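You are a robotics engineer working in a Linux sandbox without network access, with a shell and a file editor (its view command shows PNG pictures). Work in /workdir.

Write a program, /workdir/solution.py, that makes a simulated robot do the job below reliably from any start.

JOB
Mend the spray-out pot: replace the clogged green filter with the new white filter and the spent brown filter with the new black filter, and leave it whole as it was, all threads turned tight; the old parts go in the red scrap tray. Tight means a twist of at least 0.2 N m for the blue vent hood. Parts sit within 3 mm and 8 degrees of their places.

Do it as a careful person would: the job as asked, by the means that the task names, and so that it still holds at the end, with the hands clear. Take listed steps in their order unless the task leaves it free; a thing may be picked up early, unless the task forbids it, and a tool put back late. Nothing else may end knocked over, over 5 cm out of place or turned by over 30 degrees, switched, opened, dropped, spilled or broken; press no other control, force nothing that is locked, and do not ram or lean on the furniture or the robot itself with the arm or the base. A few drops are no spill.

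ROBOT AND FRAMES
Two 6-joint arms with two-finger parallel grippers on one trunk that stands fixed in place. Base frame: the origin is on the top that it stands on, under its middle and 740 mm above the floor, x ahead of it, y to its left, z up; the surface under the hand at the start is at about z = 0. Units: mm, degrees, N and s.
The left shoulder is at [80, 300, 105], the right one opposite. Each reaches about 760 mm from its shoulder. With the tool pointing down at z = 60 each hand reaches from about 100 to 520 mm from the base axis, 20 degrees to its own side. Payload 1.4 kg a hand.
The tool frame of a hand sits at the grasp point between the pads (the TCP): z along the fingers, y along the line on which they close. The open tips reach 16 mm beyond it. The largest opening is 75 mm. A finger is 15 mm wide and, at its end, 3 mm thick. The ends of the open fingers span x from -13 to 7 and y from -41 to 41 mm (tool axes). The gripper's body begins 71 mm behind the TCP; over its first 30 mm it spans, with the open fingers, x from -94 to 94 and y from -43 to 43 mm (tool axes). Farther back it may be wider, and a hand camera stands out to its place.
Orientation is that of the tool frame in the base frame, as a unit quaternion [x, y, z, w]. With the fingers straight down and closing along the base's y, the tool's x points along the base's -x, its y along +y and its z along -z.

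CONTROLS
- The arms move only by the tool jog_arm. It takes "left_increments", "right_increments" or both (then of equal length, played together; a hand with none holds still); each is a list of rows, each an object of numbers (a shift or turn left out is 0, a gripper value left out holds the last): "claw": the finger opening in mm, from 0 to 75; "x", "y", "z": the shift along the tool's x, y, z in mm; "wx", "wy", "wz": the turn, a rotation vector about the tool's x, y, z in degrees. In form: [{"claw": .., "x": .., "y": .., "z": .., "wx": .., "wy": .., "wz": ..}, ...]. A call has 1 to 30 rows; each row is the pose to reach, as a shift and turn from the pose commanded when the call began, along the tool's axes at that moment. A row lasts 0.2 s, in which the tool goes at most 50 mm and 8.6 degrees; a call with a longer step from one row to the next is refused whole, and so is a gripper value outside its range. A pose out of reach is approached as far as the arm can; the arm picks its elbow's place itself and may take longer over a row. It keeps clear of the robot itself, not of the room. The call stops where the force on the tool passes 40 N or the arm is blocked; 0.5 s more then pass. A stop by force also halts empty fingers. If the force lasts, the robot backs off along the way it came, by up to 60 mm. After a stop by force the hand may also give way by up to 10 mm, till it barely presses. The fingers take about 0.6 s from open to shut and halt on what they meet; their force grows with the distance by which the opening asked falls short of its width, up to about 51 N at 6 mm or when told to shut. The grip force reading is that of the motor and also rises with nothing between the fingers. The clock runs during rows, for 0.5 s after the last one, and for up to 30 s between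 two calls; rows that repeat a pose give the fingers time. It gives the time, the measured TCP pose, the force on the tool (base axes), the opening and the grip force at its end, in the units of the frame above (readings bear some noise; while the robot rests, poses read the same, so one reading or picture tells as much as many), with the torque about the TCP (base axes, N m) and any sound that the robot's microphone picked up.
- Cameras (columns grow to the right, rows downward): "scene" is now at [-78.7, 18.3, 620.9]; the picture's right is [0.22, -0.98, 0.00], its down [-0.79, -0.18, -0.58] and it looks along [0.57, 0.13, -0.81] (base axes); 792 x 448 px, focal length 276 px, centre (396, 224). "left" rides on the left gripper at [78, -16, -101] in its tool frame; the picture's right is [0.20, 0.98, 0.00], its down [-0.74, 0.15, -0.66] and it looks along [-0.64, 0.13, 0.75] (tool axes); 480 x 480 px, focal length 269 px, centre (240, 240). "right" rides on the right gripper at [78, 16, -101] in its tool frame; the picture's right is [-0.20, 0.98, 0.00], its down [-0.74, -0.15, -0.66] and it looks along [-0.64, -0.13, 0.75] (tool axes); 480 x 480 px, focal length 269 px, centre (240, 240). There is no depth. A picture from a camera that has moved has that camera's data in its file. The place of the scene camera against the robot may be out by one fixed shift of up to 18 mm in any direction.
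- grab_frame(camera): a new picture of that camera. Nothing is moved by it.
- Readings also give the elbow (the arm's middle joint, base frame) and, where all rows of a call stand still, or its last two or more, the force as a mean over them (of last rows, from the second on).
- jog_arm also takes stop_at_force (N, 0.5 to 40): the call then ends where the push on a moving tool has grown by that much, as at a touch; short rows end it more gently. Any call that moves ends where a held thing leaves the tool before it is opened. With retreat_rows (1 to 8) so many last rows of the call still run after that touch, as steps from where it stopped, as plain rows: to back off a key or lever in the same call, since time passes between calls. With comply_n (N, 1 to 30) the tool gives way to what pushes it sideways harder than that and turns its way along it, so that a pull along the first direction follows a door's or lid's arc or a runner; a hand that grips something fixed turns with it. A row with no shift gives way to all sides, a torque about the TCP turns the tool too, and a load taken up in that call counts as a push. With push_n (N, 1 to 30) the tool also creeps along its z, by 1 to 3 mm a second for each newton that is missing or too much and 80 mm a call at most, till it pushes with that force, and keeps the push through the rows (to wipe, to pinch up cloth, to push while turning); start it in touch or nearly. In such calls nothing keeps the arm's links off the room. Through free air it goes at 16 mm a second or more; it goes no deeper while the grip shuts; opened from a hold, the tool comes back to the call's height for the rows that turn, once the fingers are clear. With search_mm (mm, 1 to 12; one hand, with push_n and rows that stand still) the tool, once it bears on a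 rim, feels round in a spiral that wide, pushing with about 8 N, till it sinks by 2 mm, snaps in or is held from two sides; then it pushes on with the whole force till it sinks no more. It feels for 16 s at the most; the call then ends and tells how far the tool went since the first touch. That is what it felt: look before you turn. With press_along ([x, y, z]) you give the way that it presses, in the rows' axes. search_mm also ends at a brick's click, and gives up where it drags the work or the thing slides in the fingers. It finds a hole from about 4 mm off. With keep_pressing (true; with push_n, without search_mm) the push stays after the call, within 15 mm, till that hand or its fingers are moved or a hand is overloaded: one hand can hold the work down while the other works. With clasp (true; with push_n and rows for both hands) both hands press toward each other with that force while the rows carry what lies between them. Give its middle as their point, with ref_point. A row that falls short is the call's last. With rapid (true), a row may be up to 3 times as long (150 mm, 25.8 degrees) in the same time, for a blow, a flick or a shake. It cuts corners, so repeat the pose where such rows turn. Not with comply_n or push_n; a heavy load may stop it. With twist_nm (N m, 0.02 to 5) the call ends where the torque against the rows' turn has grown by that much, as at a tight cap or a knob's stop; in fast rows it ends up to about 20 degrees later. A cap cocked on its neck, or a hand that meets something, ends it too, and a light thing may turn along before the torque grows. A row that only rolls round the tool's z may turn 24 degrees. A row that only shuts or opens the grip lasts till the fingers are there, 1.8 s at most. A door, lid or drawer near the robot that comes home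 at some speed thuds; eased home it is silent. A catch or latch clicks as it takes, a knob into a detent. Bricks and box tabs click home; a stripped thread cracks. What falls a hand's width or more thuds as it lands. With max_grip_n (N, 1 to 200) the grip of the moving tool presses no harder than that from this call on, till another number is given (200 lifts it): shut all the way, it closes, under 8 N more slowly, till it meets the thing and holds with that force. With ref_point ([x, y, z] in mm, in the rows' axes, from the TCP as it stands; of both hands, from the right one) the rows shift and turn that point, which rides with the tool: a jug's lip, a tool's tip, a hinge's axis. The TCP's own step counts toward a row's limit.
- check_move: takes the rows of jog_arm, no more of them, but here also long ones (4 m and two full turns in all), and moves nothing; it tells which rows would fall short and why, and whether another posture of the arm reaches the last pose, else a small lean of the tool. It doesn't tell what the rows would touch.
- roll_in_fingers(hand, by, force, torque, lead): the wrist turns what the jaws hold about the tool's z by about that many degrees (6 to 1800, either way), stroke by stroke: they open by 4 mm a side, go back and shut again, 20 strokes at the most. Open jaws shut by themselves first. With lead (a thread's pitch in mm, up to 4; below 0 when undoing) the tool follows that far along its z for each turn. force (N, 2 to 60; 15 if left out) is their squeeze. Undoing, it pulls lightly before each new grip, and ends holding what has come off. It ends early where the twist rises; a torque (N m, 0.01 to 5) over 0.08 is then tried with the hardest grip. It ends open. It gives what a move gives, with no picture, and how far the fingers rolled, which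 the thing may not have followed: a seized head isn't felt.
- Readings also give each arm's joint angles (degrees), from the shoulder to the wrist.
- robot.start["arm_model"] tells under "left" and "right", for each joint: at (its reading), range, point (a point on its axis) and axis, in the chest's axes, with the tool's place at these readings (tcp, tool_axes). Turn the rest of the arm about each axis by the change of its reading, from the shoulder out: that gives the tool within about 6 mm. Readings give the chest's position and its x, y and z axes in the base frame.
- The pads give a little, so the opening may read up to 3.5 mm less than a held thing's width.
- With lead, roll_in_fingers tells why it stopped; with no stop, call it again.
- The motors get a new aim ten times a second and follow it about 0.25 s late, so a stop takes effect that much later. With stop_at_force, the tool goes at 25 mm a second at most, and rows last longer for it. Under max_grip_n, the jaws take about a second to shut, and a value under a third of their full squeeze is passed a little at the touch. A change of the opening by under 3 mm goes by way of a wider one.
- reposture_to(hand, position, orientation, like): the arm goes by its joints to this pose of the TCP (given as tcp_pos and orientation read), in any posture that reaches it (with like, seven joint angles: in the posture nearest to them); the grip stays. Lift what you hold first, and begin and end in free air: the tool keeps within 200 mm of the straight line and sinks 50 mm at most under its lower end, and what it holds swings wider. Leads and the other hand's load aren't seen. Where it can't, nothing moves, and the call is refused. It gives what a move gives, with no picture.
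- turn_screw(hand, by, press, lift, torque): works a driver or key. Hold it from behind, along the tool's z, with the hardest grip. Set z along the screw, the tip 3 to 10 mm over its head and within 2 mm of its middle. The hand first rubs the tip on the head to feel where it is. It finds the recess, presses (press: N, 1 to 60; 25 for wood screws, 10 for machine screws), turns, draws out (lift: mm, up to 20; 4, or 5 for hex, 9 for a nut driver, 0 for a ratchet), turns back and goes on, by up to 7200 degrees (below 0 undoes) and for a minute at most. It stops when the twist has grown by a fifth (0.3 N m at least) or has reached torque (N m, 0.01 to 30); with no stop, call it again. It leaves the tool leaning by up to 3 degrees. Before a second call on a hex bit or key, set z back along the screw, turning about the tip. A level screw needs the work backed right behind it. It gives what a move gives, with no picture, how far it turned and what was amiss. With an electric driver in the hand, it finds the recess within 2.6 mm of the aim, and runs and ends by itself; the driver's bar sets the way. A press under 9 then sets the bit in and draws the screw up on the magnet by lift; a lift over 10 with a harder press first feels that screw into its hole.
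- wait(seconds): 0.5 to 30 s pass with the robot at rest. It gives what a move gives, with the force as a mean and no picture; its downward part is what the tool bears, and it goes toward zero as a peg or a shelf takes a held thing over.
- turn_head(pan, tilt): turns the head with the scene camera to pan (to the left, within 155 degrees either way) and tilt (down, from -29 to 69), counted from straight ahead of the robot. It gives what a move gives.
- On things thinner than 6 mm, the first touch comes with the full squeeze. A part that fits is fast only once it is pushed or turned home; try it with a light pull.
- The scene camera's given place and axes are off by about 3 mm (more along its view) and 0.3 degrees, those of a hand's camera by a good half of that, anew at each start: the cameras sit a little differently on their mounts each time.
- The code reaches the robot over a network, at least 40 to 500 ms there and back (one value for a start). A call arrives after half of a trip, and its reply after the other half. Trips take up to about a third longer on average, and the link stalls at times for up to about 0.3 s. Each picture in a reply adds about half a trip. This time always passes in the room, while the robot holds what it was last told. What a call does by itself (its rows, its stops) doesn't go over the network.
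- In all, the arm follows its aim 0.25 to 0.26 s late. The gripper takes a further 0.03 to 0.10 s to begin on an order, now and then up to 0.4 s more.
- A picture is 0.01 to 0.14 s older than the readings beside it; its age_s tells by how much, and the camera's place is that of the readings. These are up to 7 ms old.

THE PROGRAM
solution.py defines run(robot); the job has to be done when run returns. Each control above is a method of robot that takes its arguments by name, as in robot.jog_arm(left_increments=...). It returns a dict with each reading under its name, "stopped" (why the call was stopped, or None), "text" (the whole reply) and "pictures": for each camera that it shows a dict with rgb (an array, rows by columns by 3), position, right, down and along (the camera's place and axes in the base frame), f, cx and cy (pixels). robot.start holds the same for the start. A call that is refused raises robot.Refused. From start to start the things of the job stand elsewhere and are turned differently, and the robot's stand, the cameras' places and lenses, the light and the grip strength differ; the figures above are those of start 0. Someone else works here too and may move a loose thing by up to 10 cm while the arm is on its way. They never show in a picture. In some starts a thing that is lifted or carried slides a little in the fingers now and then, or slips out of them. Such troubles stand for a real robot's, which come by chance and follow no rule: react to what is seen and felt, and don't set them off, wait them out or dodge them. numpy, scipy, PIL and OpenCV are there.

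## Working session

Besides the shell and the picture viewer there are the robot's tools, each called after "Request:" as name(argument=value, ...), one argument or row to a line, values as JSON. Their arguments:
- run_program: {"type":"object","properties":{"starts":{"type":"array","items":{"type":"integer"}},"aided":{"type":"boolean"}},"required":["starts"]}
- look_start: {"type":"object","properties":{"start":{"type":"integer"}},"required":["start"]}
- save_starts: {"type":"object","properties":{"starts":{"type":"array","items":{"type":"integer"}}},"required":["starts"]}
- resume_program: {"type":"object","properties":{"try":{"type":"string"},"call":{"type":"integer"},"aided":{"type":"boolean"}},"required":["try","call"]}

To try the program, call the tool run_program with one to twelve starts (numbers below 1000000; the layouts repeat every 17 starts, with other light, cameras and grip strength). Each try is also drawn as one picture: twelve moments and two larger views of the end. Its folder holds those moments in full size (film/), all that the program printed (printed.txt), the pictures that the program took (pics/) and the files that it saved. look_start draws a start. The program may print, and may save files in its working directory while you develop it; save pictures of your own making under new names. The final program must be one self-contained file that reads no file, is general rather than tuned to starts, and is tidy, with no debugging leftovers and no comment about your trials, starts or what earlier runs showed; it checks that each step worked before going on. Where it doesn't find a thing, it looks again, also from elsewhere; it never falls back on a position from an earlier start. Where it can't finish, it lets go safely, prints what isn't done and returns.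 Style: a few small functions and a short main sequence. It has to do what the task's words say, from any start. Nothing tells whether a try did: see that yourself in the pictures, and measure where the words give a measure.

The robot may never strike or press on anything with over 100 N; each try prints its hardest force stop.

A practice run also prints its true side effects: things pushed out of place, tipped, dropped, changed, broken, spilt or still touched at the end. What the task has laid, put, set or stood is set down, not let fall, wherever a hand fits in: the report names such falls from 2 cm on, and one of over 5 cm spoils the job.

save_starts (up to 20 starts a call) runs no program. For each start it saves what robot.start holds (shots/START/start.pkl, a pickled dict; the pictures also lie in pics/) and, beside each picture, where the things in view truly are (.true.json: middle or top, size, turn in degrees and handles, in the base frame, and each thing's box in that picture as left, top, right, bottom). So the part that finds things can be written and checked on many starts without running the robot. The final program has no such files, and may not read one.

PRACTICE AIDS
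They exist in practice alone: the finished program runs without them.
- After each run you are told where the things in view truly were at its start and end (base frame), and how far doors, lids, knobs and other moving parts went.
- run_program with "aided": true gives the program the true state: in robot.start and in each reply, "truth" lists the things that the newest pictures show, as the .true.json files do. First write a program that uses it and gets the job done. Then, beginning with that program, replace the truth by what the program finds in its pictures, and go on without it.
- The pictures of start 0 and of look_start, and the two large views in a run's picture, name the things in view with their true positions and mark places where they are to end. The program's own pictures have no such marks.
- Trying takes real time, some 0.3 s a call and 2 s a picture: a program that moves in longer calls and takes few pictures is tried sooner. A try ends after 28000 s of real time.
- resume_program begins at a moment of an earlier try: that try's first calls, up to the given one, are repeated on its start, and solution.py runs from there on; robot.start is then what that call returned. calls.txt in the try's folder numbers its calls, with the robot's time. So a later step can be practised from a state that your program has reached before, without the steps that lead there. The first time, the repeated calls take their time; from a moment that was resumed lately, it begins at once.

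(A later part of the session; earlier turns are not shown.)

```bash
cd /workdir && cat src/e_*.py src/f_*.py
```

```text
# ---------------------------------------------------------------- arms

# For each joint: the step from the joint before it, its axis, and the range that is used.
JOINTS = [((0, 0, 0), UP, -140, 140), ((20, 0, 0), LEFT, -50, 118), ((0, 0, 264.1), LEFT, 30, 175),
          ((-59.9, 0, 245), LEFT, -88, 88), ((0, 0, 73.7), AHEAD, -88, 88), ((0, 0, 0), UP, -118, 118)]
WRIST_TO_TOOL = np.array([44, 0, 166.6])
GRIP_POINT = np.array([1.5, 0, 13])  # between the very tips, as the filters are flat
CAMERA = np.array([78, 16, -98])


class Linkage:
    """The geometry of one arm."""

    def __init__(self, side):
        self.side, self.sign = side, 1 if side == 'right' else -1
        self.base = np.array([60, -300 * self.sign, 105])

    def joints(self, tools):
        """The joint angles for an array of tool poses."""
        wrist = tools[:, :3, 3] - tools[:, :3, :3] @ WRIST_TO_TOOL - self.base
        swing = heading_of(wrist)
        pitch, yaw, roll = Rotation.from_matrix((spin(-swing) @ tools)[:, :3, :3]).as_euler('YXZ').T
        out, up = norm(wrist[:, :2], axis=1) - 20 - 73.7 * np.sin(pitch), wrist[:, 2] - 73.7 * np.cos(pitch)
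        bend = np.arccos(np.clip((out ** 2 + up ** 2 - 264.1 ** 2 - 252.2 ** 2) / (2 * 264.1 * 252.2), -1, 1))
        shoulder = np.arctan2(out, up) - np.arctan2(252.2 * np.sin(bend), 264.1 + 252.2 * np.cos(bend))
        elbow = bend + np.arctan2(59.9, 245)
        return np.c_[swing, np.degrees([shoulder, elbow, pitch % (2 * np.pi) - shoulder - elbow, yaw, roll]).T]

    def links(self, joints):
        """The poses of the links, and last of the tool, for an array of joint angles."""
        poses = [frame(self.base)]
        for (step, axis, _, _), angles in zip(JOINTS, joints.T):
            poses.append(poses[-1] @ frame(step, np.outer(angles, axis)))
        return poses[1:] + [poses[-1] @ frame(WRIST_TO_TOOL)]

    def bent(self, tools, angles):
        """An array of tool poses after each joint has turned by an angle."""
        return self.links(self.joints(tools) + angles)[-1]

    def room(self, joints, gap=75, extra=np.empty((0, 4))):
        """Balls round the arm, for an array of joint angles; extra ones may be given in the tool frame."""
        _, upper, fore, _, _, _, tool = self.links(joints)
        finger = np.array([(4, 2, 12, 3), (-4, 2, 12, 3), (-4, 5, -8, 10), (-20, 12, -42, 22)]) + [0, gap / 2, 0, 0]
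        hand = balls([CAMERA * [1, self.sign, 1], (35, 0, -100), (-43, 0, -100), (-44, 0, -165), (-70, 20, -92),
                      (-70, -20, -92)], [24, 28, 52, 42, 28, 28])
        pieces = [(upper, balls(np.linspace(0, 264, 6)[:, None] * UP, 42)),
                  (fore, balls(np.linspace((-60, 0, 60), (-60, 0, 245), 4), 38)),
                  (tool, np.r_[hand, finger, finger * [1, -1, 1, 1], extra])]
        return np.hstack([np.dstack([local[:, :3] @ link[:, :3, :3].swapaxes(1, 2) + link[:, None, :3, 3],
                                     np.tile(local[:, 3], (len(joints), 1))]) for link, local in pieces])

    def bulk(self, tool, margin):
        return self.room(self.joints(tool[None]))[0] + [0, 0, 0, margin]

    def raised(self, swing=0, reach=210, height=210, lean=25):
        """A tool pose high over the table; the default is the arm's rest."""
        return frame(self.base * [1, 1, 0]) @ spin(swing) @ frame((reach, 0, height), (180 - lean) * LEFT)


class Arm(Linkage):
    """told is the tool's pose as read, pose the same corrected by slack, the error of each joint's reading."""

    def __init__(self, robot, side):
        super().__init__(side)
        self.robot, self.slack, self.sightings = robot, np.zeros(6), []
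        self.part, self.held = None, None  # what it holds, and the pose of that in the tool frame
        self.parked, self.bearing, self.ceiling = False, False, 0
        self.read(robot.start)
        fingers = Shape(lines=[line for contour in finger_contours(self.gap) for line in chain(contour, DARK)])
        _, seen = fit(View(robot.start['pictures'][side]), fingers, self.pose, (2, 2, 2, 0.01, 0.01, 0.01),
                      (8, 6, 4, 3, 2, 1.5))
        self.camera_shift = inv(seen) @ self.pose

    def read(self, reply):
        turn = Rotation.from_quat(reply[self.side + '_orientation']).as_rotvec(degrees=True)
        self.told, self.gap = frame(reply[self.side + '_tcp_pos'], turn), reply[self.side + '_finger_gap']
        self.pose, self.reply = self.bent(self.told[None], self.slack)[0], reply

    def calibrate(self, pot):
        """Learn the slack from a look at the pot, which truly stands upright on the table."""
        self.sightings.append((self.told, inv(self.pose) @ pot.pose))
        tools, seen = map(np.array, zip(*self.sightings))

        def errors(slack):
            poses = self.bent(tools, slack) @ seen
            return np.r_[40 * poses[:, :2, 2].ravel(), (poses[:, 2, 3] - POST_FOOT) / 4, slack / 3]

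        self.slack, before = least_squares(errors, self.slack).x, self.pose
        self.read(self.reply)
        for thing in (pot, *pot.parts):
            thing.pose = self.pose @ inv(before) @ thing.pose

    def take(self, part, pose):
        """Note that a part is in the fingers, and where."""
        held = inv(self.pose) @ pose
        self.part, self.held = part, held @ spin(heading_of(-held[0]))

    def view(self):
        """A picture from the hand. It also tells how a held part now sits in the fingers."""
        picture = self.robot.grab_frame(camera=self.side)['pictures'][self.side]
        view, part = View(picture, self.pose @ self.camera_shift @ inv(self.told)), self.part
        if part:
            match, pose = part.near(view, self.pose @ self.held, CLOSE)
            if match >= part.likely:
                self.take(part, pose)
            view.cover(apply(self.pose @ self.held, [(part.radius + 1) * circle(24) + z * UP for z in (0, part.height)]))
        for contour in finger_contours(self.gap):
            view.cover(apply(self.pose, contour))
        view.cover(apply(self.pose, grid([-60, 20], [-70, 70]) - 55 * UP))
        return view

    def steps_to(self, poses):
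        """Steps are taken from the measured pose, which cancels the arm's sag."""
        return inv(self.told) @ self.bent(poses, -self.slack)

    def rows(self, steps, claw=None):
        fingers = {} if claw is None else {'claw': claw}
        return {self.side + '_increments': [dict(zip(('x', 'y', 'z', 'wx', 'wy', 'wz'), row), **fingers)
                                            for row in np.c_[steps[:, :3, 3], turn_of(steps)].tolist()]}

    def can_follow(self, poses):
        return 'every row is in reach' in self.robot.check_move(**self.rows(self.steps_to(poses)))['text']

    def send(self, poses, claw=None, **options):
        """One row for each pose. Returns why they stopped, if so."""
        told, steps = self.told, self.steps_to(poses)
        self.read(self.robot.jog_arm(**self.rows(steps, claw), **options))
        stopped, missed = self.reply['stopped'], inv(told @ steps[-1]) @ self.told
        self.parked, self.bearing = False, 'push_n' in options and not stopped
        if not (stopped or self.bearing) and apart(missed, frame()) > 15:
            self.read(self.robot.jog_arm(**self.rows(between(frame(), missed, 12))))  # takes back the aim
            stopped = 'fell short'
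        if self.part and self.gap < 2 * self.part.radius - 8:
            part, self.part = self.part, None
            part.pose = None
            raise Trouble(f'the {part.name} slipped out of the fingers')
        return stopped

    def follow(self, path, pace=30, turn_pace=6, **options):
        """Go along a dense path of poses, so many mm and degrees a row. Returns why it stopped, if so."""
        moves = inv(path[:-1]) @ path[1:]
        effort = np.cumsum(np.maximum(norm(moves[:, :3, 3], axis=1) / pace, norm(turn_of(moves), axis=1) / turn_pace))
        marks = np.linspace(0, effort[-1], int(effort[-1]) + 2)[1:]
        rows = path[1:][np.searchsorted(effort, marks)]
        for batch in np.array_split(rows, len(rows) // 30 + 1):
            stopped = self.send(batch, **options)
            if stopped:
                return stopped

    def move(self, goal, pace=12):
        return self.follow(between(self.pose, goal), pace)

    def set_fingers(self, gap, **options):
        """Open or shut them. A push is taken back meanwhile, or the soft arm would drop."""
        self.send(np.array([rise(4 * self.bearing) @ self.pose] * 2), gap, **options)

    def pressing(self, force):
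        return {'push_n': force, 'press_along': (-self.told[2, :3]).tolist()}

    def press(self, force, depth=0):
        """Sink softly, through about so much free air, till the hand bears down with a force."""
        for _ in range(4):
            height = self.pose[2, 3]
            self.send(np.array([self.pose] * min(int(depth / 2.2) + 5, 30)), **self.pressing(force))
            sunk = height - self.pose[2, 3]
            depth -= sunk
            if min(sunk, depth) < 2.5:
                return

    def back_off(self):
        """Rise to the height from which the hand came down."""
        if self.pose[2, 3] < self.ceiling - 5:
            self.move(rise(self.ceiling - self.pose[2, 3]) @ self.pose, 8)


# ---------------------------------------------------------------- planning

TRUNK = np.r_[balls(np.linspace((-20, 0, 0), (-60, 0, 500), 12), 60),
              balls([(60, y, z) for y in (-300, 300) for z in (20, 55, 90)], 62)]
LEANS, HEADINGS, STROKE = (-24, -16, -8, 0, 6, 12, 16, 20, 24, 28, 32, 36), np.arange(-105, 106, 15), 90
TOO_TIGHT, HOVER = 6, 62
ELBOW_ROOM = 362  # how far an elbow may stick out toward the wall on the right


def hold(part, lean):
    """The pose that a part is meant to have in the tool frame."""
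    return frame(GRIP_POINT) @ inv(frame(part.grip_height * UP, (180 - lean) * LEFT))


def tool_for(place, heading, held):
    """The tool pose, facing a heading, that goes with a held part being at a place."""
    return unspun(place) @ spin(heading) @ inv(held)


def way_down(place, heading, held, turning):
    """Tool poses from above a place down to it, and if turning, on through a stroke."""
    turns = STROKE * np.array([0, 0.25, 0.5, 0, -0.25, -0.5]) if turning else np.zeros(1)
    return np.r_[rise([HOVER, 25]) @ tool_for(place, heading, held), tool_for(place, heading + turns, held)]


def tightness(arm, joints, gap, obstacles, load=np.empty((0, 4))):
    """For each set of joint angles, how near the arm comes to things and to its limits: 0 is roomy."""
    room = arm.room(joints, gap, load)
    upper_arm, others = room[:, :6], room[:, 6:]
    centres, radii = others[..., :3], others[0, :, 3]
    clear = (cdist(centres.reshape(-1, 3), obstacles[:, :3]) - obstacles[:, 3]).min(axis=1).reshape(len(joints), -1)
    own = norm(centres[:, 4:, None] - upper_arm[:, None, :, :3], axis=-1).min(axis=2) - upper_arm[0, 0, 3]
    clear[:, 4:] = np.minimum(clear[:, 4:], own)
    clear = np.minimum(clear, centres[..., 2] + np.where(radii < 20, 20, -12))
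    low, high = np.array([joint[2:] for joint in JOINTS]).T + arm.slack
    margins = np.c_[(clear - radii) / np.clip(radii, 6, 22), (joints - low - 2) / 6, (high - 2 - joints) / 6]
    elbow = (centres[:, 4:, 1].min(axis=1).clip(max=-ELBOW_ROOM) - upper_arm[:, -1, 1]) / 4
    return ((1 - margins).clip(0) ** 2).sum(axis=1) + TOO_TIGHT * (margins[:, -12:].min(axis=1) < 0) + elbow.clip(0, 4)


def rate_headings(arm, part, place, held, obstacles, turning=False):
    """Each heading that leaves room for the way down to a place, with its cost before it."""
    headings = heading_of(place[:3, 3] - arm.base) + HEADINGS
    tools = rise([0, 25, HOVER])[:, None] @ tool_for(place, headings, held)
    costs = tightness(arm, arm.joints(tools.reshape(-1, 4, 4)), part.opening, obstacles).reshape(3, -1)
    strokes = ndimage.maximum_filter1d(costs[0], STROKE // 15 + 1, mode='constant', cval=np.inf) if turning else 0
    costs = costs.max(axis=0) + strokes + (HEADINGS / 120) ** 2 + (norm((place[:3, 3] - arm.base)[:2]) / 500) ** 4
    return [(cost, heading) for cost, heading in zip(costs, headings) if cost < TOO_TIGHT]


def least_cost(rated):
    return min(rated, default=[2 * TOO_TIGHT])[0]


def route(arm, goal, obstacles):
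    """A dense path of tool poses to a goal: straight in the joints, or by way of high postures."""
    start, end = arm.joints(np.array([arm.pose, goal]))
    postures = product((start[0], end[0]), (170, 230, 300, 370), (190, 240, 290), (25, 42))
    high = arm.joints(np.array([arm.raised(*posture) for posture in postures])).reshape(2, -1, 6)
    plans = [[start, end]] + [[start, *way, end] for a, b in zip(*high) for way in ([a], [b], [a, b])]
    load = arm.part.room(arm.held) if arm.part else np.empty((0, 4))

    def lengths(plan):
        return np.cumsum([0, *norm(np.diff(plan, axis=0) * [1, 1, 1, 0.5, 0.5, 0.3], axis=1)])

    def sampled(plan, count):
        marks = lengths(plan)
        return np.array([np.interp(np.linspace(0, marks[-1], count), marks, angles) for angles in zip(*plan)]).T

    def cost(plan):
        costs = tightness(arm, sampled(plan, 40), arm.gap, obstacles, load)
        return lengths(plan)[-1] * (0.1 + costs.mean()) + 30 * costs.max()

    return arm.links(sampled(min(plans, key=cost), 400))[-1]
```

```bash
cd /workdir && cat src/g_*.py src/h_*.py
```

```text
# ---------------------------------------------------------------- the bench

class Bench:
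    """The robot and what it knows of the things before it."""

    def __init__(self, robot):
        self.robot, self.arms = robot, [Arm(robot, side) for side in ('left', 'right')]
        self.green, self.brown, self.white, self.black = map(Filter, ('green', 'brown', 'white', 'black'))
        self.hood, self.tray, self.leaflet = Hood(), Tray(), Leaflet()
        self.pot = Pot([self.green, self.brown], self.hood)
        self.things = [self.leaflet, self.pot, self.tray, self.hood, self.green, self.brown, self.white, self.black]
        self.lean, self.spots = 20, []  # the favoured lean of the hands, and the free spots used so far

    def other(self, arm):
        return self.arms[arm is self.arms[0]]

    def obstacles(self, arm, ignored=None):
        """Balls round all that an arm could hit. The other arm counts as being at its rest."""
        other = self.other(arm)
        rooms = [thing.room(thing.pose) for thing in self.things
                 if thing.pose is not None and thing not in (ignored, arm.part)]
        return np.vstack([TRUNK, other.bulk(other.raised(), 30), *rooms])

    def travel(self, arm, path, claw=None):
        arm.ceiling = 0
        if arm.follow(path, claw=claw):
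            raise Trouble(f'the {arm.side} hand was held up on its way')

    def withdraw(self, arm, inward=0):
        arm.back_off()
        self.travel(arm, route(arm, arm.raised(arm.sign * inward), self.obstacles(arm)))
        arm.parked = inward == 0

    def park(self, *arms):
        for arm in arms:
            if not arm.parked:
                self.withdraw(arm)

    def holds(self, part, onward):
        """Each cost, arm and way to hold a part. Those cost less that also serve an onward place."""
        for arm, lean in product(self.arms, LEANS):
            held, cost = hold(part, lean), min(((lean - self.lean) / 20) ** 2, 1.5)
            if onward is not None:
                cost += min(least_cost(rate_headings(arm, part, onward, held, self.obstacles(arm, part))), 3)
            yield cost, arm, held

    def approach(self, part, place, holds, turning):
        """Take a hand to above a place, in the roomiest way that the robot allows. Returns arm and heading."""
        choices = [(extra + cost, arm, held, heading) for extra, arm, held in holds
                   for cost, heading in rate_headings(arm, part, place, held, self.obstacles(arm, part), turning)]
        for _, arm, held, heading in sorted(choices, key=lambda choice: choice[0])[:100]:
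            self.park(self.other(arm))
            down = way_down(place, heading, held, turning)
            path = route(arm, down[0], self.obstacles(arm))
            if arm.can_follow(np.r_[path[20::20], down]):
                self.travel(arm, path, None if arm.part else part.opening)
                arm.held = held
                return arm, heading
        raise Trouble(f'there is no room for a hand with the {part.name}')

    def head_view(self):
        return View(self.robot.grab_frame(camera='scene')['pictures']['scene'])

    def views(self):
        """Ever more thorough looks over the table."""
        yield from (arm.view() for arm in self.arms if not arm.parked)
        yield self.head_view()
        self.park(*self.arms)
        for arm in self.arms:
            for inward in (30, 65, 0):
                yield self.head_view()
                yield arm.view()
                self.withdraw(arm, inward)

    def cropped(self, view):
        """Keep searches off the leaflet, whose pictures show the same things."""
        if self.leaflet.pose is not None:
            view.region = self.leaflet.table_in_front()
        return view

    def sees(self, thing, view):
        return thing.see(self.cropped(view), WIDE)

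    def find(self, thing):
        """Look till it is found. A part that has fallen may have landed on the pot."""
        pot, loose = self.pot, isinstance(thing, (Filter, Hood))
        for view in self.views():
            if loose and pot.has_caught(thing, view) or self.sees(thing, view):
                if loose and apart(thing.pose, pot.seat(thing)) < 40:
                    pot.parts.append(thing)
                return
        thing.pose = None
        raise Trouble(f'the {thing.name} is nowhere to be seen')

    def locate(self, *things):
        for thing in (self.pot, *things):
            if thing.pose is None:
                self.find(thing)

    def lose(self, part):
        part.pose = None
        if self.pot.holds(part):
            self.pot.parts.remove(part)

    def free_spot(self, arm):
        """A new spot for what a hand holds: bare, easy to get at, and out of the way."""
        view, obstacles = self.cropped(self.head_view()), self.obstacles(arm) + [0, 0, 0, 20]
        for ball in np.vstack([each.bulk(each.pose, 10) for each in self.arms]):
            view.cover(ball[:3] + ball[3] * circle(12))
        shunned = [thing.pose[:2, 3] for thing in (self.pot, self.hood, self.white, self.black, *self.spots)
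                   if thing.pose is not None and thing is not arm.part]
        _, point = best_of((4 * min(radius, 60) + norm(point[:2] - shunned, axis=1).clip(0, 150).sum()
                            - 50 * least_cost(rate_headings(arm, arm.part, frame(point), arm.held, obstacles)), point)
                           for point, radius in bare_patches(view))
        if point is None:
            raise Trouble('no bare patch of table is to be seen')
        self.spots.append(Spot(frame(point)))
        return self.spots[-1]


# ---------------------------------------------------------------- steps

UNDO, DO_UP = 1, -1
PUSH = 13  # keeps the pot from turning along with the hood
FREE_STROKES = 8  # the thread has two turns
TIGHT = 0.5  # as read, with the friction of the joints in it
RETRIES = np.array([(0, 0, 0), (0, 0, 0), (2.5, 0, 0), (-2.5, 0, 0), (0, 2.5, 0), (0, -2.5, 0)])


def survey(bench):
    """Draw both hands back and note where everything is."""
    for _ in range(2):
        view = bench.head_view()
        for thing in (bench.leaflet, bench.pot, bench.tray, bench.white, bench.black):
            bench.sees(thing, view)
        bench.park(*bench.arms)
    bench.locate(bench.tray, bench.white, bench.black)


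def reach_over(bench, part, holds, thing, place, turning=False):
    """Bring a hand above place(), till a look at the thing from there confirms it. Returns arm and heading."""
    for attempt in range(5):
        arm, heading = bench.approach(part, place(), holds, turning)
        if not bench.sees(thing, arm.view()):
            bench.find(thing)
            continue
        if thing is bench.pot:
            arm.calibrate(thing)
        down = way_down(place(), heading, arm.held, turning)
        cramped = tightness(arm, arm.joints(down), part.opening, bench.obstacles(arm, part)).max() > 1.5
        if apart(arm.pose, down[0]) < 30 and (attempt or not cramped) and arm.can_follow(down):
            arm.ceiling = down[0, 2, 3]
            return arm, heading
    raise Trouble(f'no hand can get at the {thing.name}')


def close_in(arm, thing, place, heading, height, tolerance):
    """Move and look by turns, till the hand is truly so high above place()."""
    for _ in range(3):
        aimed = place()
        stopped = arm.move(tool_for(aimed @ rise(height), heading, arm.held))
        if stopped or not thing.see(arm.view(), CLOSE) or apart(aimed, place()) > 15:
            raise Trouble(f'the {thing.name} is not where it was')
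        miss = apart(arm.pose, tool_for(place() @ rise(height), heading, arm.held))
        if miss < tolerance:
            return
    if miss > tolerance + 5:
        raise Trouble(f'the hand does not come to the {thing.name}')


def get_at(bench, part, onward=None):
    """Set open fingers round a part that is to go to an onward place. Returns arm and heading."""
    source = bench.pot if bench.pot.holds(part) else part
    screwed = source is bench.pot and part is bench.hood
    arm, heading = reach_over(bench, part, list(bench.holds(part, onward)), source, lambda: part.pose, screwed)
    close_in(arm, source, lambda: part.pose, heading, 20, 6)
    close_in(arm, source, lambda: part.pose, heading, 0, 3)
    return arm, heading


def grip(arm, part):
    arm.set_fingers(0, max_grip_n=part.squeeze)
    if abs(arm.gap - 2 * part.radius + 1) > 5:
        raise Trouble(f'the fingers did not close on the {part.name}')


def let_go(arm, opening=75):
    arm.part = None
    arm.set_fingers(opening)
    arm.back_off()


def progress(arm, path):
    return norm(path[:, :3, :3] - arm.pose[:3, :3], axis=(1, 2)).argmin()


def strokes(bench, arm, heading, way):
    """Grip the hood again and again, and yield the path of each stroke."""
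    hood, angles = bench.hood, heading + way * STROKE * np.array([0, 0.5, -0.5])
    seen = []
    for before, angle in zip([heading, *angles], angles):
        arm.follow(tool_for(hood.pose, np.linspace(before, angle, 100), arm.held))
        if not hood.see(arm.view(), CLOSE):
            raise Trouble('the hood is not where it was')
        seen.append([*hood.pose[:3, 3], *turn_of(unspun(hood.pose))])
    # The hood seems to move as the hand goes round it, so the stroke follows a curve through the three looks.
    sweep = np.linspace(angles[2], angles[1], 101)
    curve = np.vander(sweep, 3) @ np.polyfit(angles, seen, 2)
    path = frame(curve[:, :3], curve[:, 3:]) @ spin(sweep) @ inv(arm.held)
    while True:
        close_in(arm, hood, lambda: hood.pose, sweep[0], 0, 2.5)
        path = frame(tool_for(hood.pose, sweep[0], arm.held)[:3, 3] - path[0, :3, 3]) @ path
        grip(arm, hood)
        yield path
        arm.set_fingers(hood.opening)
        arm.follow(path[progress(arm, path) + 1::-1])


def turn_briskly(arm, path, **options):
    arm.press(PUSH)
    return arm.follow(path, turn_pace=4, **arm.pressing(PUSH), **options)


def turn_tight(arm, path):
    """Do the rest of a stroke in small steps, and read the twist after each. Returns whether it is tight."""
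    arm.press(PUSH)
    marks = path[progress(arm, path)::4]
    for step in inv(marks[:-1]) @ marks[1:]:
        arm.send(np.array([arm.pose @ step] * 3), **arm.pressing(PUSH))
        if arm.reply[arm.side + '_ft_torque'][2] >= TIGHT:
            return True
    return False


def unscrew(bench):
    """Turn the hood back by well over its two turns, and lift it a little to see that the pot stays."""
    pot, hood = bench.pot, bench.hood
    arm, heading = get_at(bench, hood)
    paths = strokes(bench, arm, heading, UNDO)
    for path in islice(paths, FREE_STROKES + 1):
        turn_briskly(arm, path)
    arm.follow(next(paths)[:51])
    pot.see(arm.view(), CLOSE)
    stood = pot.pose
    pot.parts.remove(hood)
    arm.take(hood, arm.pose @ arm.held)
    arm.move(rise(25) @ arm.pose, 5)
    if not pot.see(arm.view(), CLOSE) or apart(pot.pose, stood) > 12:
        arm.press(4, 25)
        arm.part = None
        pot.parts.append(hood)
        raise Trouble('the hood is still on its thread')


def pick_up(bench, part, onward):
    arm, _ = get_at(bench, part, onward)
    grip(arm, part)
    bench.lose(part)
    arm.take(part, arm.pose @ arm.held)
    arm.back_off()
    return arm


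def put_on_post(bench, arm, part, heading):
    """Aim from just above the post and let the part sink; if it catches, lift it and aim again."""
    pot = bench.pot
    top = POST_HEIGHT - (pot.seat(part) - pot.pose)[2, 3]
    for offset in apply(spin(heading), RETRIES):
        def place():
            return frame(offset) @ pot.seat(part)

        close_in(arm, pot, place, heading, top + 20, 8)
        close_in(arm, pot, place, heading, top + 9, 4)
        arm.move(tool_for(place() @ rise(top + 4), heading, arm.held))
        arm.press(4, top + 4)
        if (arm.pose @ arm.held)[2, 3] < pot.seat(part)[2, 3] + 6:
            return pot.parts.append(part)
    raise Trouble(f'the {part.name} does not go onto the pot')


def put_down(bench, arm, goal):
    part = arm.part
    _, heading = reach_over(bench, part, [(0, arm, arm.held)], goal, lambda: goal.seat(part))
    if goal is bench.pot:
        put_on_post(bench, arm, part, heading)
    else:
        arm.move(rise(30) @ tool_for(frame(goal.seat(part)[:3, 3]), heading, arm.held))
        arm.press(4, 50)
    part.pose = arm.pose @ arm.held
    let_go(arm, 2 * part.radius + 10)
    view = arm.view()
    if not (part.see(view, CLOSE) and goal.see(view, CLOSE) and goal.holds(part)):
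        bench.lose(part)
        raise Trouble(f'the {part.name} has not stayed in its place')


def bring(bench, part, goal):
    """Take a part to the pot or the tray."""
    bench.locate(part, goal)
    if not goal.holds(part):
        put_down(bench, pick_up(bench, part, goal.seat(part)), goal)


def scrap(bench, part):
    bring(bench, part, bench.tray)
    bench.tray.keep_clear_of(part)


def take_off_hood(bench):
    bench.locate(bench.hood)
    if bench.pot.holds(bench.hood):
        unscrew(bench)
        free_hands(bench)


def screw_on(bench):
    """Put the hood on, turn it till it is tight, and see that it has gone down to its seat."""
    hood, pot = bench.hood, bench.pot
    bring(bench, hood, pot)
    arm, heading = get_at(bench, hood)
    paths = enumerate(islice(strokes(bench, arm, heading, DO_UP), FREE_STROKES + 6))
    tight = any((count >= FREE_STROKES or turn_briskly(arm, path, twist_nm=0.4)) and turn_tight(arm, path)
                for count, path in paths)
    arm.set_fingers(hood.opening)
    close_in(arm, pot, lambda: hood.pose, heading, 0, 6)
    arm.back_off()
    if not tight or (inv(pot.pose) @ hood.pose)[2, 3] > HOOD_SEAT + 3.5:
        take_off_hood(bench)
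        raise Trouble('the hood does not run down its thread')


def free_hands(bench):
    """Set down what a hand holds, and get the fingers clear."""
    for arm in bench.arms:
        if arm.part:
            arm.back_off()
            put_down(bench, arm, bench.free_spot(arm))
        elif not arm.parked:
            let_go(arm)


def clear_away(bench):
    free_hands(bench)
    bench.park(*bench.arms)


def persist(bench, step, *arguments):
    """Try a step till it works, each time with the hands held differently."""
    for attempt, bench.lean in enumerate((20, 20, 28, 12, 34, 20)):
        try:
            if attempt:
                free_hands(bench)
            step(bench, *arguments)
            return True
        except (Trouble, bench.robot.Refused) as trouble:
            print(trouble)
    return False


def run(robot):
    bench = Bench(robot)
    steps = [('find the things', survey),
             ('take the hood off', take_off_hood),
             ('scrap the brown filter', scrap, bench.brown),
             ('scrap the green filter', scrap, bench.green),
             ('fit the white filter', bring, bench.white, bench.pot),
             ('fit the black filter', bring, bench.black, bench.pot),
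             ('screw the hood on tight', screw_on)]
    while steps and persist(bench, *steps[0][1:]):
        steps.pop(0)
    persist(bench, clear_away)
    print('Not done: ' + ', '.join(step[0] for step in steps) if steps else 'The pot is mended.')
```

```bash
cd /workdir && cat devtail.py dv.py ovs.py ed.py ll.sh lo.sh t_potfit.py; ls runs | tail -30
```

```text
# ================= DEV TAIL =================
import sys as _sys, time as _time, pickle as _pickle, os as _os, builtins as _bi, traceback as _tb
_sys.path.insert(0, '/workdir')
from dv import overlay as _overlay
np.set_printoptions(precision=1, suppress=True, linewidth=220)
_L = open('log.txt', 'w'); _T0 = _time.time(); _N = {'call': 0, 'view': -1, 'truth': {}}
_os.makedirs('ov', exist_ok=True)
def _log(*a): _bi.print(*a, file=_L, flush=True)
def print(*a): _bi.print(*a); _log('!!!', *a)
def _wrap(owner, name, after=None, before=None):
    f = owner[name] if isinstance(owner, dict) else getattr(owner, name)
    def g(*a, **k):
        if before: before(*a, **k)
        r = f(*a, **k)
        if after: after(r, *a, **k)
        return r
    if isinstance(owner, dict): owner[name] = g
    else: setattr(owner, name, g)
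class _Robot:
    def __init__(s, r): s.r = r; s.start = r.start; s.Refused = r.Refused
    def __getattr__(s, n):
        f = getattr(s.r, n)
        def g(**k):
            _N['call'] += 1; r = f(**k); _N['text'] = r.get('text')
            for t in r.get('truth') or []: _N['truth'][t['name']] = t
            return r
        return g
def _pp(p): return 'None' if p is None else f"{p[:3,3]} t{turn_of(unspun(p))[:2]} h{heading_of(p[:,0]):.0f}"
def _sent(arm, poses, claws, o, r):
    R = arm.reply; h = arm.side
    _log(f"  #{_N['call']} t{R['t']:.0f} {h[0]} n{len(poses)} claw={claws} { {k:v for k,v in o.items() if k!='press_along'} or ''} p{arm.pose[:3,3]} e{arm.pose[:3,3]-poses[-1][:3,3]} r{turn_of(arm.pose@inv(poses[-1]))} F{R[h+'_wrist_force']} T{R[h+'_ft_torque']} g{arm.gap}", R['stopped'] or r or '')
    extra = [l for l in R['text'].split('\n') if not l.startswith(('t:', 'left_', 'right_', 'chest', 'head pan', 'truth', 'left joints', 'right joints', 'stopped in')) and l.strip()]
    if extra: _log('      TEXT', ' | '.join(extra)[:400])
    if r == 'fell short' or R['stopped']: _log('      STOP', r, R['stopped'])
_send = Arm.send
def _send2(arm, poses, claw=None, **o):
    r = None
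    try: r = _send(arm, poses, claw, **o); return r
    finally: _sent(arm, poses, claw, o, r)
Arm.send = _send2
def _checked(r, arm, poses):
    if not r: _log(f"    check {arm.side} no: {poses[-1][:3,3]} lean {angle_between(poses[-1][:3,2], -UP):.0f} rel {(heading_of(-poses[-1][:,0]) - heading_of(poses[-1][:3,3]-arm.base) + 180) % 360 - 180:.0f} n{len(poses)}", _N['text'][_N['text'].find('(row'):][:90])
_wrap(Arm, 'can_follow', _checked)
_wrap(Arm, 'calibrate', lambda r, arm, pot: _log(f"    slack {arm.side} {arm.slack} pot {_pp(pot.pose)}"))
def _viewed(r, v, pic, shift=np.eye(4)):
    _N['view'] += 1; v.n = _N['view']; v.items = []; v.txt = f'{v.n} '; v.pic = pic; v.shift = shift
_wrap(View, '__init__', _viewed)
_TN = {'hood': 'blue vent hood', 'pot': 'spray-out pot', 'green filter': 'clogged green filter', 'brown filter': 'spent brown filter', 'scrap tray': 'red scrap tray'}
def _note(v, th, pose, m, tag=''):
    t = _N['truth'].get(_TN.get(th.name, th.name)); e = ''
    if t and 'centre' in t: e = f"true {t['centre']} yaw {t['yaw']} tilt {t['tilt']}"
    if isinstance(th, Filter) and pose is not None: e += f" tones {np.round(100*th.tones_at(v,pose))} rim {100*th.tones_at(v,pose,22)[0]:.0f}"
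    _log(f"    v{v.n} #{_N['call']} {tag}{th.name} m={m:.2f} {_pp(pose)} {e}")
    sh = None if isinstance(th, Pot) else getattr(th, 'shape', None)
    if isinstance(th, Pot): sh = HOODED_POT if th.holds(th.hood) else th.shape
    if isinstance(th, Leaflet): sh = LEAFLET
    if isinstance(th, Tray): sh = Shape(lines=chain([(85,70,20),(-85,70,20),(-85,-70,20),(85,-70,20),(85,70,20)], ANY))
    if sh is not None and pose is not None: v.items.append((sh, pose))
    v.txt += f"{tag}{th.name[:5]} {m:.2f} "
    cv2.imwrite(f'ov/{v.n:03d}.jpg', _overlay(v, v.items, 2, text=v.txt), [cv2.IMWRITE_JPEG_QUALITY, 85])
    _pickle.dump(dict(pic=v.pic, shift=v.shift, free=np.packbits(v.free), items=[p for _, p in v.items], txt=v.txt, truth=dict(_N['truth'])), open(f'ov/{v.n:03d}.pkl', 'wb'))
def _bo(r, scored):
    if isinstance(r[1], np.ndarray): _N['m'] = r[0]; _N['p'] = r[1]
_wrap(globals(), 'best_of', _bo)
_depth = [0]
def _see(cls):
    f = cls.__dict__['see']
    def g(s, v, radius):
        _N['m'] = -1; _depth[0] += 1
        try: r = f(s, v, radius)
        finally: _depth[0] -= 1
        if not (cls is Thing and isinstance(s, Pot)): _note(v, s, s.pose if r else None, _N['m'], '' if r else 'NO ')
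        return r
    cls.see = g
for _c in (Thing, Pot, Tray): _see(_c)
def _near(r, s, v, pose, radius):
    if _depth[0] == 0 and r[1] is not None: _note(v, s, r[1] if r[1] is not None else _N['p'], r[0], 'held ')
for _c in (Filter, Hood): _wrap(_c, 'near', _near)
_wrap(Arm, 'take', lambda r, arm, part, pose: _log(f"    held {part.name} at {apply(arm.held, part.grip_height*UP)-GRIP_POINT} lean {angle_between(arm.held[:3,2],-UP):.1f} side {arm.held[1,2]*57.3:.1f}"))
for _n in [n for n in ('survey','bring','pick_up','put_down','put_on_post','screw_on','unscrew','free_hands','take_off_hood') if n in globals()]:
    _wrap(globals(), _n, before=lambda *a, _n=_n, **k: _log(f"== {_n} {[x.name for x in a if hasattr(x,'name')]} #{_N['call']} real {_time.time()-_T0:.0f}s cpu {_time.process_time():.0f}s"))
_wrap(Bench, 'approach', lambda r, b, part, place, *a: _log(f"   approach {r[0].side} lean {np.degrees(np.arcsin(-r[0].held[0,2])):.0f} heading {r[1]:.0f} rel {r[1] - heading_of(place[:3,3] - r[0].base):.0f} to {place[:3,3]}"))
_run = run
def run(robot):
    try: globals().get('dev_run', _run)(_Robot(robot))
    except Exception: _log(_tb.format_exc()); raise
    _log(f"end real {_time.time()-_T0:.0f}s cpu {_time.process_time():.0f}s")
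def _resumed(robot, on_pot, base=None):
    """a bench for a resumed try"""
    s = dict(robot.wait(seconds=0.5)); s['pictures'] = {c: robot.grab_frame(camera=c)['pictures'][c] for c in ('left', 'right', 'scene')}
    robot.start = s
    b = Bench(robot)
    if base is not None:
        class _R: start = _pickle.load(open(f'/workdir/shots/{base}/start.pkl', 'rb'))
        for a in b.arms: a.camera_shift = Arm(_R, a.side).camera_shift
    b.pot.parts = [getattr(b, n) for n in on_pot]
    return b
"""dev helpers on top of src"""
import sys,pickle,json,time,glob
import numpy as np
def load(parts='a-z',g=None):
    g={} if g is None else g
    for f in sorted(glob.glob(f'/workdir/src/[{parts}]_*.py')): exec(compile(open(f).read(),f,'exec'),g)
    return g
np.set_printoptions(precision=1,suppress=True,linewidth=200)
def start(i):
    s=pickle.load(open(f'/workdir/shots/{i}/start.pkl','rb'))
    T={t['name']:t for t in json.load(open(f'/workdir/shots/{i}/pics/000_scene.true.json'))['things']}
    return s,T
def overlay(view,items,scale=3,crop=None,gamma=.7,text=''):
    import cv2
    im=(255*(view.rgb/255)**gamma)[:,:,::-1].astype(np.uint8)
    im=np.where(view.free[...,None]>0,im,im//2+np.array([40,0,0],np.uint8))
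    im=cv2.resize(im,None,fx=scale,fy=scale,interpolation=cv2.INTER_CUBIC)
    for k,(shape,pose) in enumerate(items):
        for p in view.trace(shape,pose)[1]:
            if abs(p).max()<5000: cv2.circle(im,tuple(((p+.5)*scale*16-8).astype(int)),12,[(0,255,0),(0,0,255),(255,255,0),(255,0,255)][k%4],-1,cv2.LINE_AA,4)
    if crop is not None:
        x0,y0,x1,y1=(np.array(crop)*scale).astype(int); P=1000; im=np.pad(im,((P,P),(P,P),(0,0)))[y0+P:y1+P,x0+P:x1+P].copy()
    cv2.putText(im,text,(4,14),0,.45,(0,255,255),1)
    return im
def sheet(ims,nc,out='/workdir/pics/z.png'):
    import cv2
    H=max(i.shape[0] for i in ims);W=max(i.shape[1] for i in ims)
    ims=[np.pad(i,((0,H-i.shape[0]),(0,W-i.shape[1]),(0,0))) for i in ims]
    while len(ims)%nc: ims.append(ims[0]*0)
    cv2.imwrite(out,np.vstack([np.hstack(ims[k:k+nc]) for k in range(0,len(ims),nc)]))
def logged(run,n,View,masked=True):
    run=glob.glob(f'/workdir/runs/{run}*')[0]
    d=pickle.load(open(f'{run}/ov/{n:03d}.pkl','rb')); c=np.array(d['shift'],float)
    if c.shape==(3,): c=np.r_[np.c_[np.eye(3),c],[[0,0,0,1]]]
    v=View(d['pic'],c)
    if masked: v.free=np.unpackbits(d['free'])[:v.free.size].reshape(v.free.shape)
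    return v,d
import sys,cv2,numpy as np
from dv import sheet
# ovs.py run ncols scale crop(480 units) idx...
run,nc,sc=sys.argv[1],int(sys.argv[2]),float(sys.argv[3]); c=[2*int(x) for x in sys.argv[4].split(',')]
import glob
run=glob.glob(f'/workdir/runs/{run}*')[0]; ims=[]
for i in map(int,sys.argv[5:]):
    im=cv2.imread(f'{run}/ov/{i:03d}.jpg'); head=im[:20,:500].copy()
    if im.shape[1]>1000: im=im[:,312:1272]
    im=cv2.resize(im[c[1]:c[3],c[0]:c[2]],None,fx=sc/2,fy=sc/2,interpolation=cv2.INTER_AREA if sc<2 else cv2.INTER_CUBIC)
    w=min(im.shape[1],300); im[:20,:w]=head[:,:w]; ims.append(im)
sheet(ims,nc)
def sub(f,a,b):
    f=f if '.' in f else __import__('glob').glob(f'/workdir/src/{f}_*.py')[0]
    s=open(f).read(); assert s.count(a)==1,(f,a,s.count(a)); open(f,'w').write(s.replace(a,b))
def subr(f,a,z,b):
    f=f if '.' in f else __import__('glob').glob(f'/workdir/src/{f}_*.py')[0]
    s=open(f).read(); i=s.index(a); j=s.index(z,i) if z else len(s); open(f,'w').write(s[:i]+b+s[j:])
#!/bin/bash
# ll.sh run [width]: compact log with calls
cat /workdir/runs/$1*/log.txt | sed -E 's/ true \[/ T[/; s/\.0([],])/\1/g; s/ +/ /g; s/claw=None//; s/ real.*//; s/ filter//; s/ r\[[^]]*\]//; s/\[ /[/g; s/, /,/g; s/.push_n./P/' | cut -c1-${2:-130}
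#!/bin/bash
# lo.sh run : compact log without calls
grep -v '^  #' /workdir/runs/$1*/log.txt | sed -E 's/ true \[/ T[/; s/\.0([],])/\1/g; s/ +/ /g; s/ real.*//; s/ filter//' | cut -c1-${2:-130}
import sys,glob,pickle,re,time
import numpy as np
from multiprocessing import Pool
exec(''.join(open(f).read() for f in sorted(glob.glob(f'/workdir/{sys.argv[1]}/[a-h]_*.py'))))
np.set_printoptions(precision=1,suppress=True)
WIDEMODE=sys.argv[2]=='wide'
def load(f):
    d=pickle.load(open(f,'rb')); v=View(d['pic'],d['shift']); v.free=np.unpackbits(d['free'])[:v.free.size].reshape(v.free.shape); return v,d
def cases():
    out=[]
    for lg in sorted(glob.glob('runs/019*/log.txt')+glob.glob('runs/017*/log.txt')):
        L=open(lg).read().split('\n'); seen=set()
        for i,l in enumerate(L[:-1]):
            m=re.match(r'    v(\d+) #\d+ pot m=(\S+)',l); h=re.match(r'    v(\d+) #\d+ held (\w+)',L[i-2])
            if m and h and h[1]==m[1] and h[2] in('white','black','hood') and i>200 and L[i+1].startswith('    slack')==WIDEMODE:
                if sum(c[1]==h[2] and c[0].startswith(lg[:-7]) for c in out)<(1 if WIDEMODE else 2): out.append((lg.replace('log.txt',f'ov/{int(m[1]):03d}.pkl'),h[2]))
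    return out
def one(c):
    f,name=c; cv2.setNumThreads(1)
    v,d=load(f); held,rec=d['items'][0],d['items'][-1]; T=d['truth']
    P=T['spray-out pot']; post=np.array(P['centre'])+37.2*np.array([np.cos(np.radians(P['yaw'])),np.sin(np.radians(P['yaw'])),0]); post[2]=106
    H=np.array(T[{'hood':'blue vent hood'}.get(name,name+' filter')]['centre'])
    hc=apply(held,[0,0,23 if name=='hood' else 8])
    true=frame(hc-(H-post),P['yaw']*UP)
    rng=np.random.default_rng(len(f)+int(f[-7:-4])); res=[]
    for dz in ((-10,0,10) if WIDEMODE else (-3,0,3)):
        pot=Pot([Filter(k) for k in ('white','black')][:('white','black','hood').index(name)],Hood()); pot.parts.pop()
        g=frame(true[:3,3]+[*rng.uniform(-1,1,2)*(15 if WIDEMODE else 3),dz],rng.normal(0,[1.5,1.5,0]))@spin(P['yaw']+rng.normal(0,4))
        m,p=pot.near(v,g,WIDE if WIDEMODE else CLOSE)
        e=(H-post)-apply(inv(unspun(p)),hc); away=unit((true[:3,3]-v.pose[:3,3])*[1,1,0])
        res.append([m,e@away,np.cross(away,e)[2],e[2],angle_between(p[:3,2],UP),(heading_of(p[:,0])-P['yaw']+180)%360-180])
    return res
if __name__=='__main__':
    C=cases()
    with Pool() as P: R=np.array(P.map(one,C))
    for name in ('white','black','hood'):
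        A=R[[c[1]==name for c in C]].reshape(-1,6)
        print(name,len(A),'m p5/50',np.percentile(A[:,0],[5,50]).round(2).tolist(),'mean',A[:,1:4].mean(0),'std',A[:,1:4].std(0),'tilt',A[:,4].mean().round(1),'head',A[:,5].std().round(1),'bad',(norm(A[:,1:4]-np.median(A[:,1:4],0),axis=1)>5).mean().round(2))
    print('within-case std',R[:,:,1:4].std(1).mean(0).round(2))
    if len(sys.argv)>3:
        worst=np.argsort(-abs(R[:,:,1:4]).max((1,2)))[:int(sys.argv[3])]
        for k in worst: print(C[k][0][5:].replace('/ov','')[:-4],C[k][1],' | '.join(' '.join(f'{x:.2f}' if j==0 else f'{x:.0f}' for j,x in enumerate(r)) for r in R[k]))
017_start3
017_start4
017_start5
017_start6
017_start7
018_start2
018_start4
018_start7
019_start0
019_start1
019_start10
019_start12
019_start14
019_start15
019_start4
019_start6
019_start8
019_start9
020_start100
020_start101
020_start102
020_start104
020_start105
020_start107
020_start109
020_start113
020_start115
020_start2018
020_start50003
020_start777013
```

```bash
cd /workdir && ./lo.sh 020_start104 170 | head -50; python ovs.py 020_start104 3 1 0,0,480,480 2 3 4 5 6 7
```

```text
== survey [] #0
 v2 #1 leaflet m=0.85 [391.9 73.9 2.6] t[-0. 0.1] h-10 
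 v2 #1 hood m=0.77 [113.7 145.3 102.1] t[0.8 1. ] h-7 T[110, 141, 121] yaw -165.0 tilt 0
 v2 #1 pot m=0.66 [114. 145.1 111.6] t[0.2 0. ] h-169 T[146, 151, 71] yaw -165.0 tilt 0
 v2 #1 scrap tray m=-1.00 [175. -62.5 0. ] t[0. 0.] h-60 T[169, -66, 11] yaw -58.0 tilt 0
 v2 #1 white m=0.73 [380.4 375.6 -0.3] t[0.6 0.5] h0 T[372, 370, 8] yaw 135.0 tilt 0 tones [18. 3. -0.] rim -1
 v2 #1 black m=0.52 [266.8 299.4 6.4] t[-3.4 6.3] h-0 T[259, 294, 17] yaw 165.0 tilt 0 tones [-111. 3. 5.] rim -55
 v3 #4 leaflet m=0.95 [391.9 73.9 2.6] t[-0.1 0.1] h-10 
 v3 #4 hood m=0.78 [112.6 145.2 103.9] t[1.4 1.4] h-6 T[110, 141, 121] yaw -165.0 tilt 0
 v3 #4 pot m=0.63 [113. 144.9 114.1] t[0.5 0.1] h-171 T[146, 151, 71] yaw -165.0 tilt 0
 v3 #4 scrap tray m=-1.00 [175. -62.5 0. ] t[0. 0.] h-60 T[169, -66, 11] yaw -58.0 tilt 0
 v3 #4 white m=0.74 [382.9 377.1 -3.3] t[0.1 0.2] h0 T[372, 370, 8] yaw 135.0 tilt 0 tones [24. 3. 0.] rim -0
 v3 #4 black m=0.52 [269.9 301.7 3.6] t[ 2.2 -1.9] h-0 T[259, 294, 17] yaw 165.0 tilt 0 tones [-79. 0. 6.] rim -24
== take_off_hood [] #4
== unscrew [] #4
 approach left lean 24 heading -71 rel 0 to [112.6 145.2 103.9]
 v4 #7 NO hood m=0.24 None T[110, 141, 121] yaw -165.0 tilt 0
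 v4 #7 NO pot m=0.24 None T[146, 151, 71] yaw -165.0 tilt 0
 v5 #8 NO hood m=0.25 None T[110, 141, 121] yaw -165.0 tilt 0
 v5 #8 NO pot m=0.25 None T[146, 151, 71] yaw -165.0 tilt 0
 v6 #9 hood m=0.66 [113.2 143.9 105.7] t[ 0.3 -0.2] h-8 T[110, 141, 121] yaw -165.0 tilt 0
 v6 #9 pot m=0.61 [113.3 143.9 112.1] t[-0.4 -0.8] h-161 T[146, 151, 71] yaw -165.0 tilt 0
 approach left lean 24 heading -71 rel 0 to [113.2 143.9 105.7]
 v7 #12 NO hood m=0.22 None T[110, 141, 121] yaw -165.0 tilt 0
 v7 #12 NO pot m=0.22 None T[146, 151, 71] yaw -165.0 tilt 0
 v8 #13 NO hood m=0.26 None T[110, 141, 121] yaw -165.0 tilt 0
 v8 #13 NO pot m=0.26 None T[146, 151, 71] yaw -165.0 tilt 0
 v9 #14 hood m=0.68 [112.8 143.6 107.7] t[ 0.4 -0.9] h-7 T[110, 141, 121] yaw -165.0 tilt 0
 v9 #14 pot m=0.58 [112.8 143.5 112.6] t[-0.4 -1.2] h-160 T[146, 151, 71] yaw -165.0 tilt 0
 approach left lean 24 heading -71 rel 0 to [112.8 143.6 107.7]
 v10 #17 NO hood m=0.24 None T[110, 141, 121] yaw -165.0 tilt 0
 v10 #17 NO pot m=0.24 None T[146, 151, 71] yaw -165.0 tilt 0
 v11 #18 NO hood m=0.24 None T[110, 141, 121] yaw -165.0 tilt 0
 v11 #18 NO pot m=0.24 None T[146, 151, 71] yaw -165.0 tilt 0
 v12 #19 hood m=0.70 [112.2 143.4 109.4] t[ 0.4 -1.3] h-8 T[110, 141, 121] yaw -165.0 tilt 0
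 v12 #19 pot m=0.53 [112.1 143.4 114.5] t[ 0.1 -1.2] h-163 T[146, 151, 71] yaw -165.0 tilt 0
 approach left lean 24 heading -72 rel 0 to [112.2 143.4 109.4]
 v13 #22 NO hood m=0.27 None T[110, 141, 121] yaw -165.0 tilt 0
 v13 #22 NO pot m=0.27 None T[146, 151, 71] yaw -165.0 tilt 0
 v14 #23 NO hood m=0.27 None T[110, 141, 121] yaw -165.0 tilt 0
 v14 #23 NO pot m=0.27 None T[146, 151, 71] yaw -165.0 tilt 0
 v15 #24 hood m=0.68 [112. 143.1 110.1] t[ 0.2 -1.3] h-9 T[110, 141, 121] yaw -165.0 tilt 0
 v15 #24 pot m=0.56 [111.9 143. 114.5] t[-0.4 -1.5] h-158 T[146, 151, 71] yaw -165.0 tilt 0
 approach left lean 24 heading -72 rel 0 to [112. 143.1 110.1]
 v16 #27 NO hood m=0.26 None T[110, 141, 121] yaw -165.0 tilt 0
 v16 #27 NO pot m=0.26 None T[146, 151, 71] yaw -165.0 tilt 0
 v17 #28 NO hood m=0.26 None T[110, 141, 121] yaw -165.0 tilt 0
 v17 #28 NO pot m=0.26 None T[146, 151, 71] yaw -165.0 tilt 0
 v18 #29 hood m=0.69 [111.6 143.1 111. ] t[ 0.6 -1.1] h-9 T[110, 141, 121] yaw -165.0 tilt 0
 v18 #29 pot m=0.54 [111.5 143. 116.8] t[ 0.1 -1.1] h-162 T[146, 151, 71] yaw -165.0 tilt 0
```

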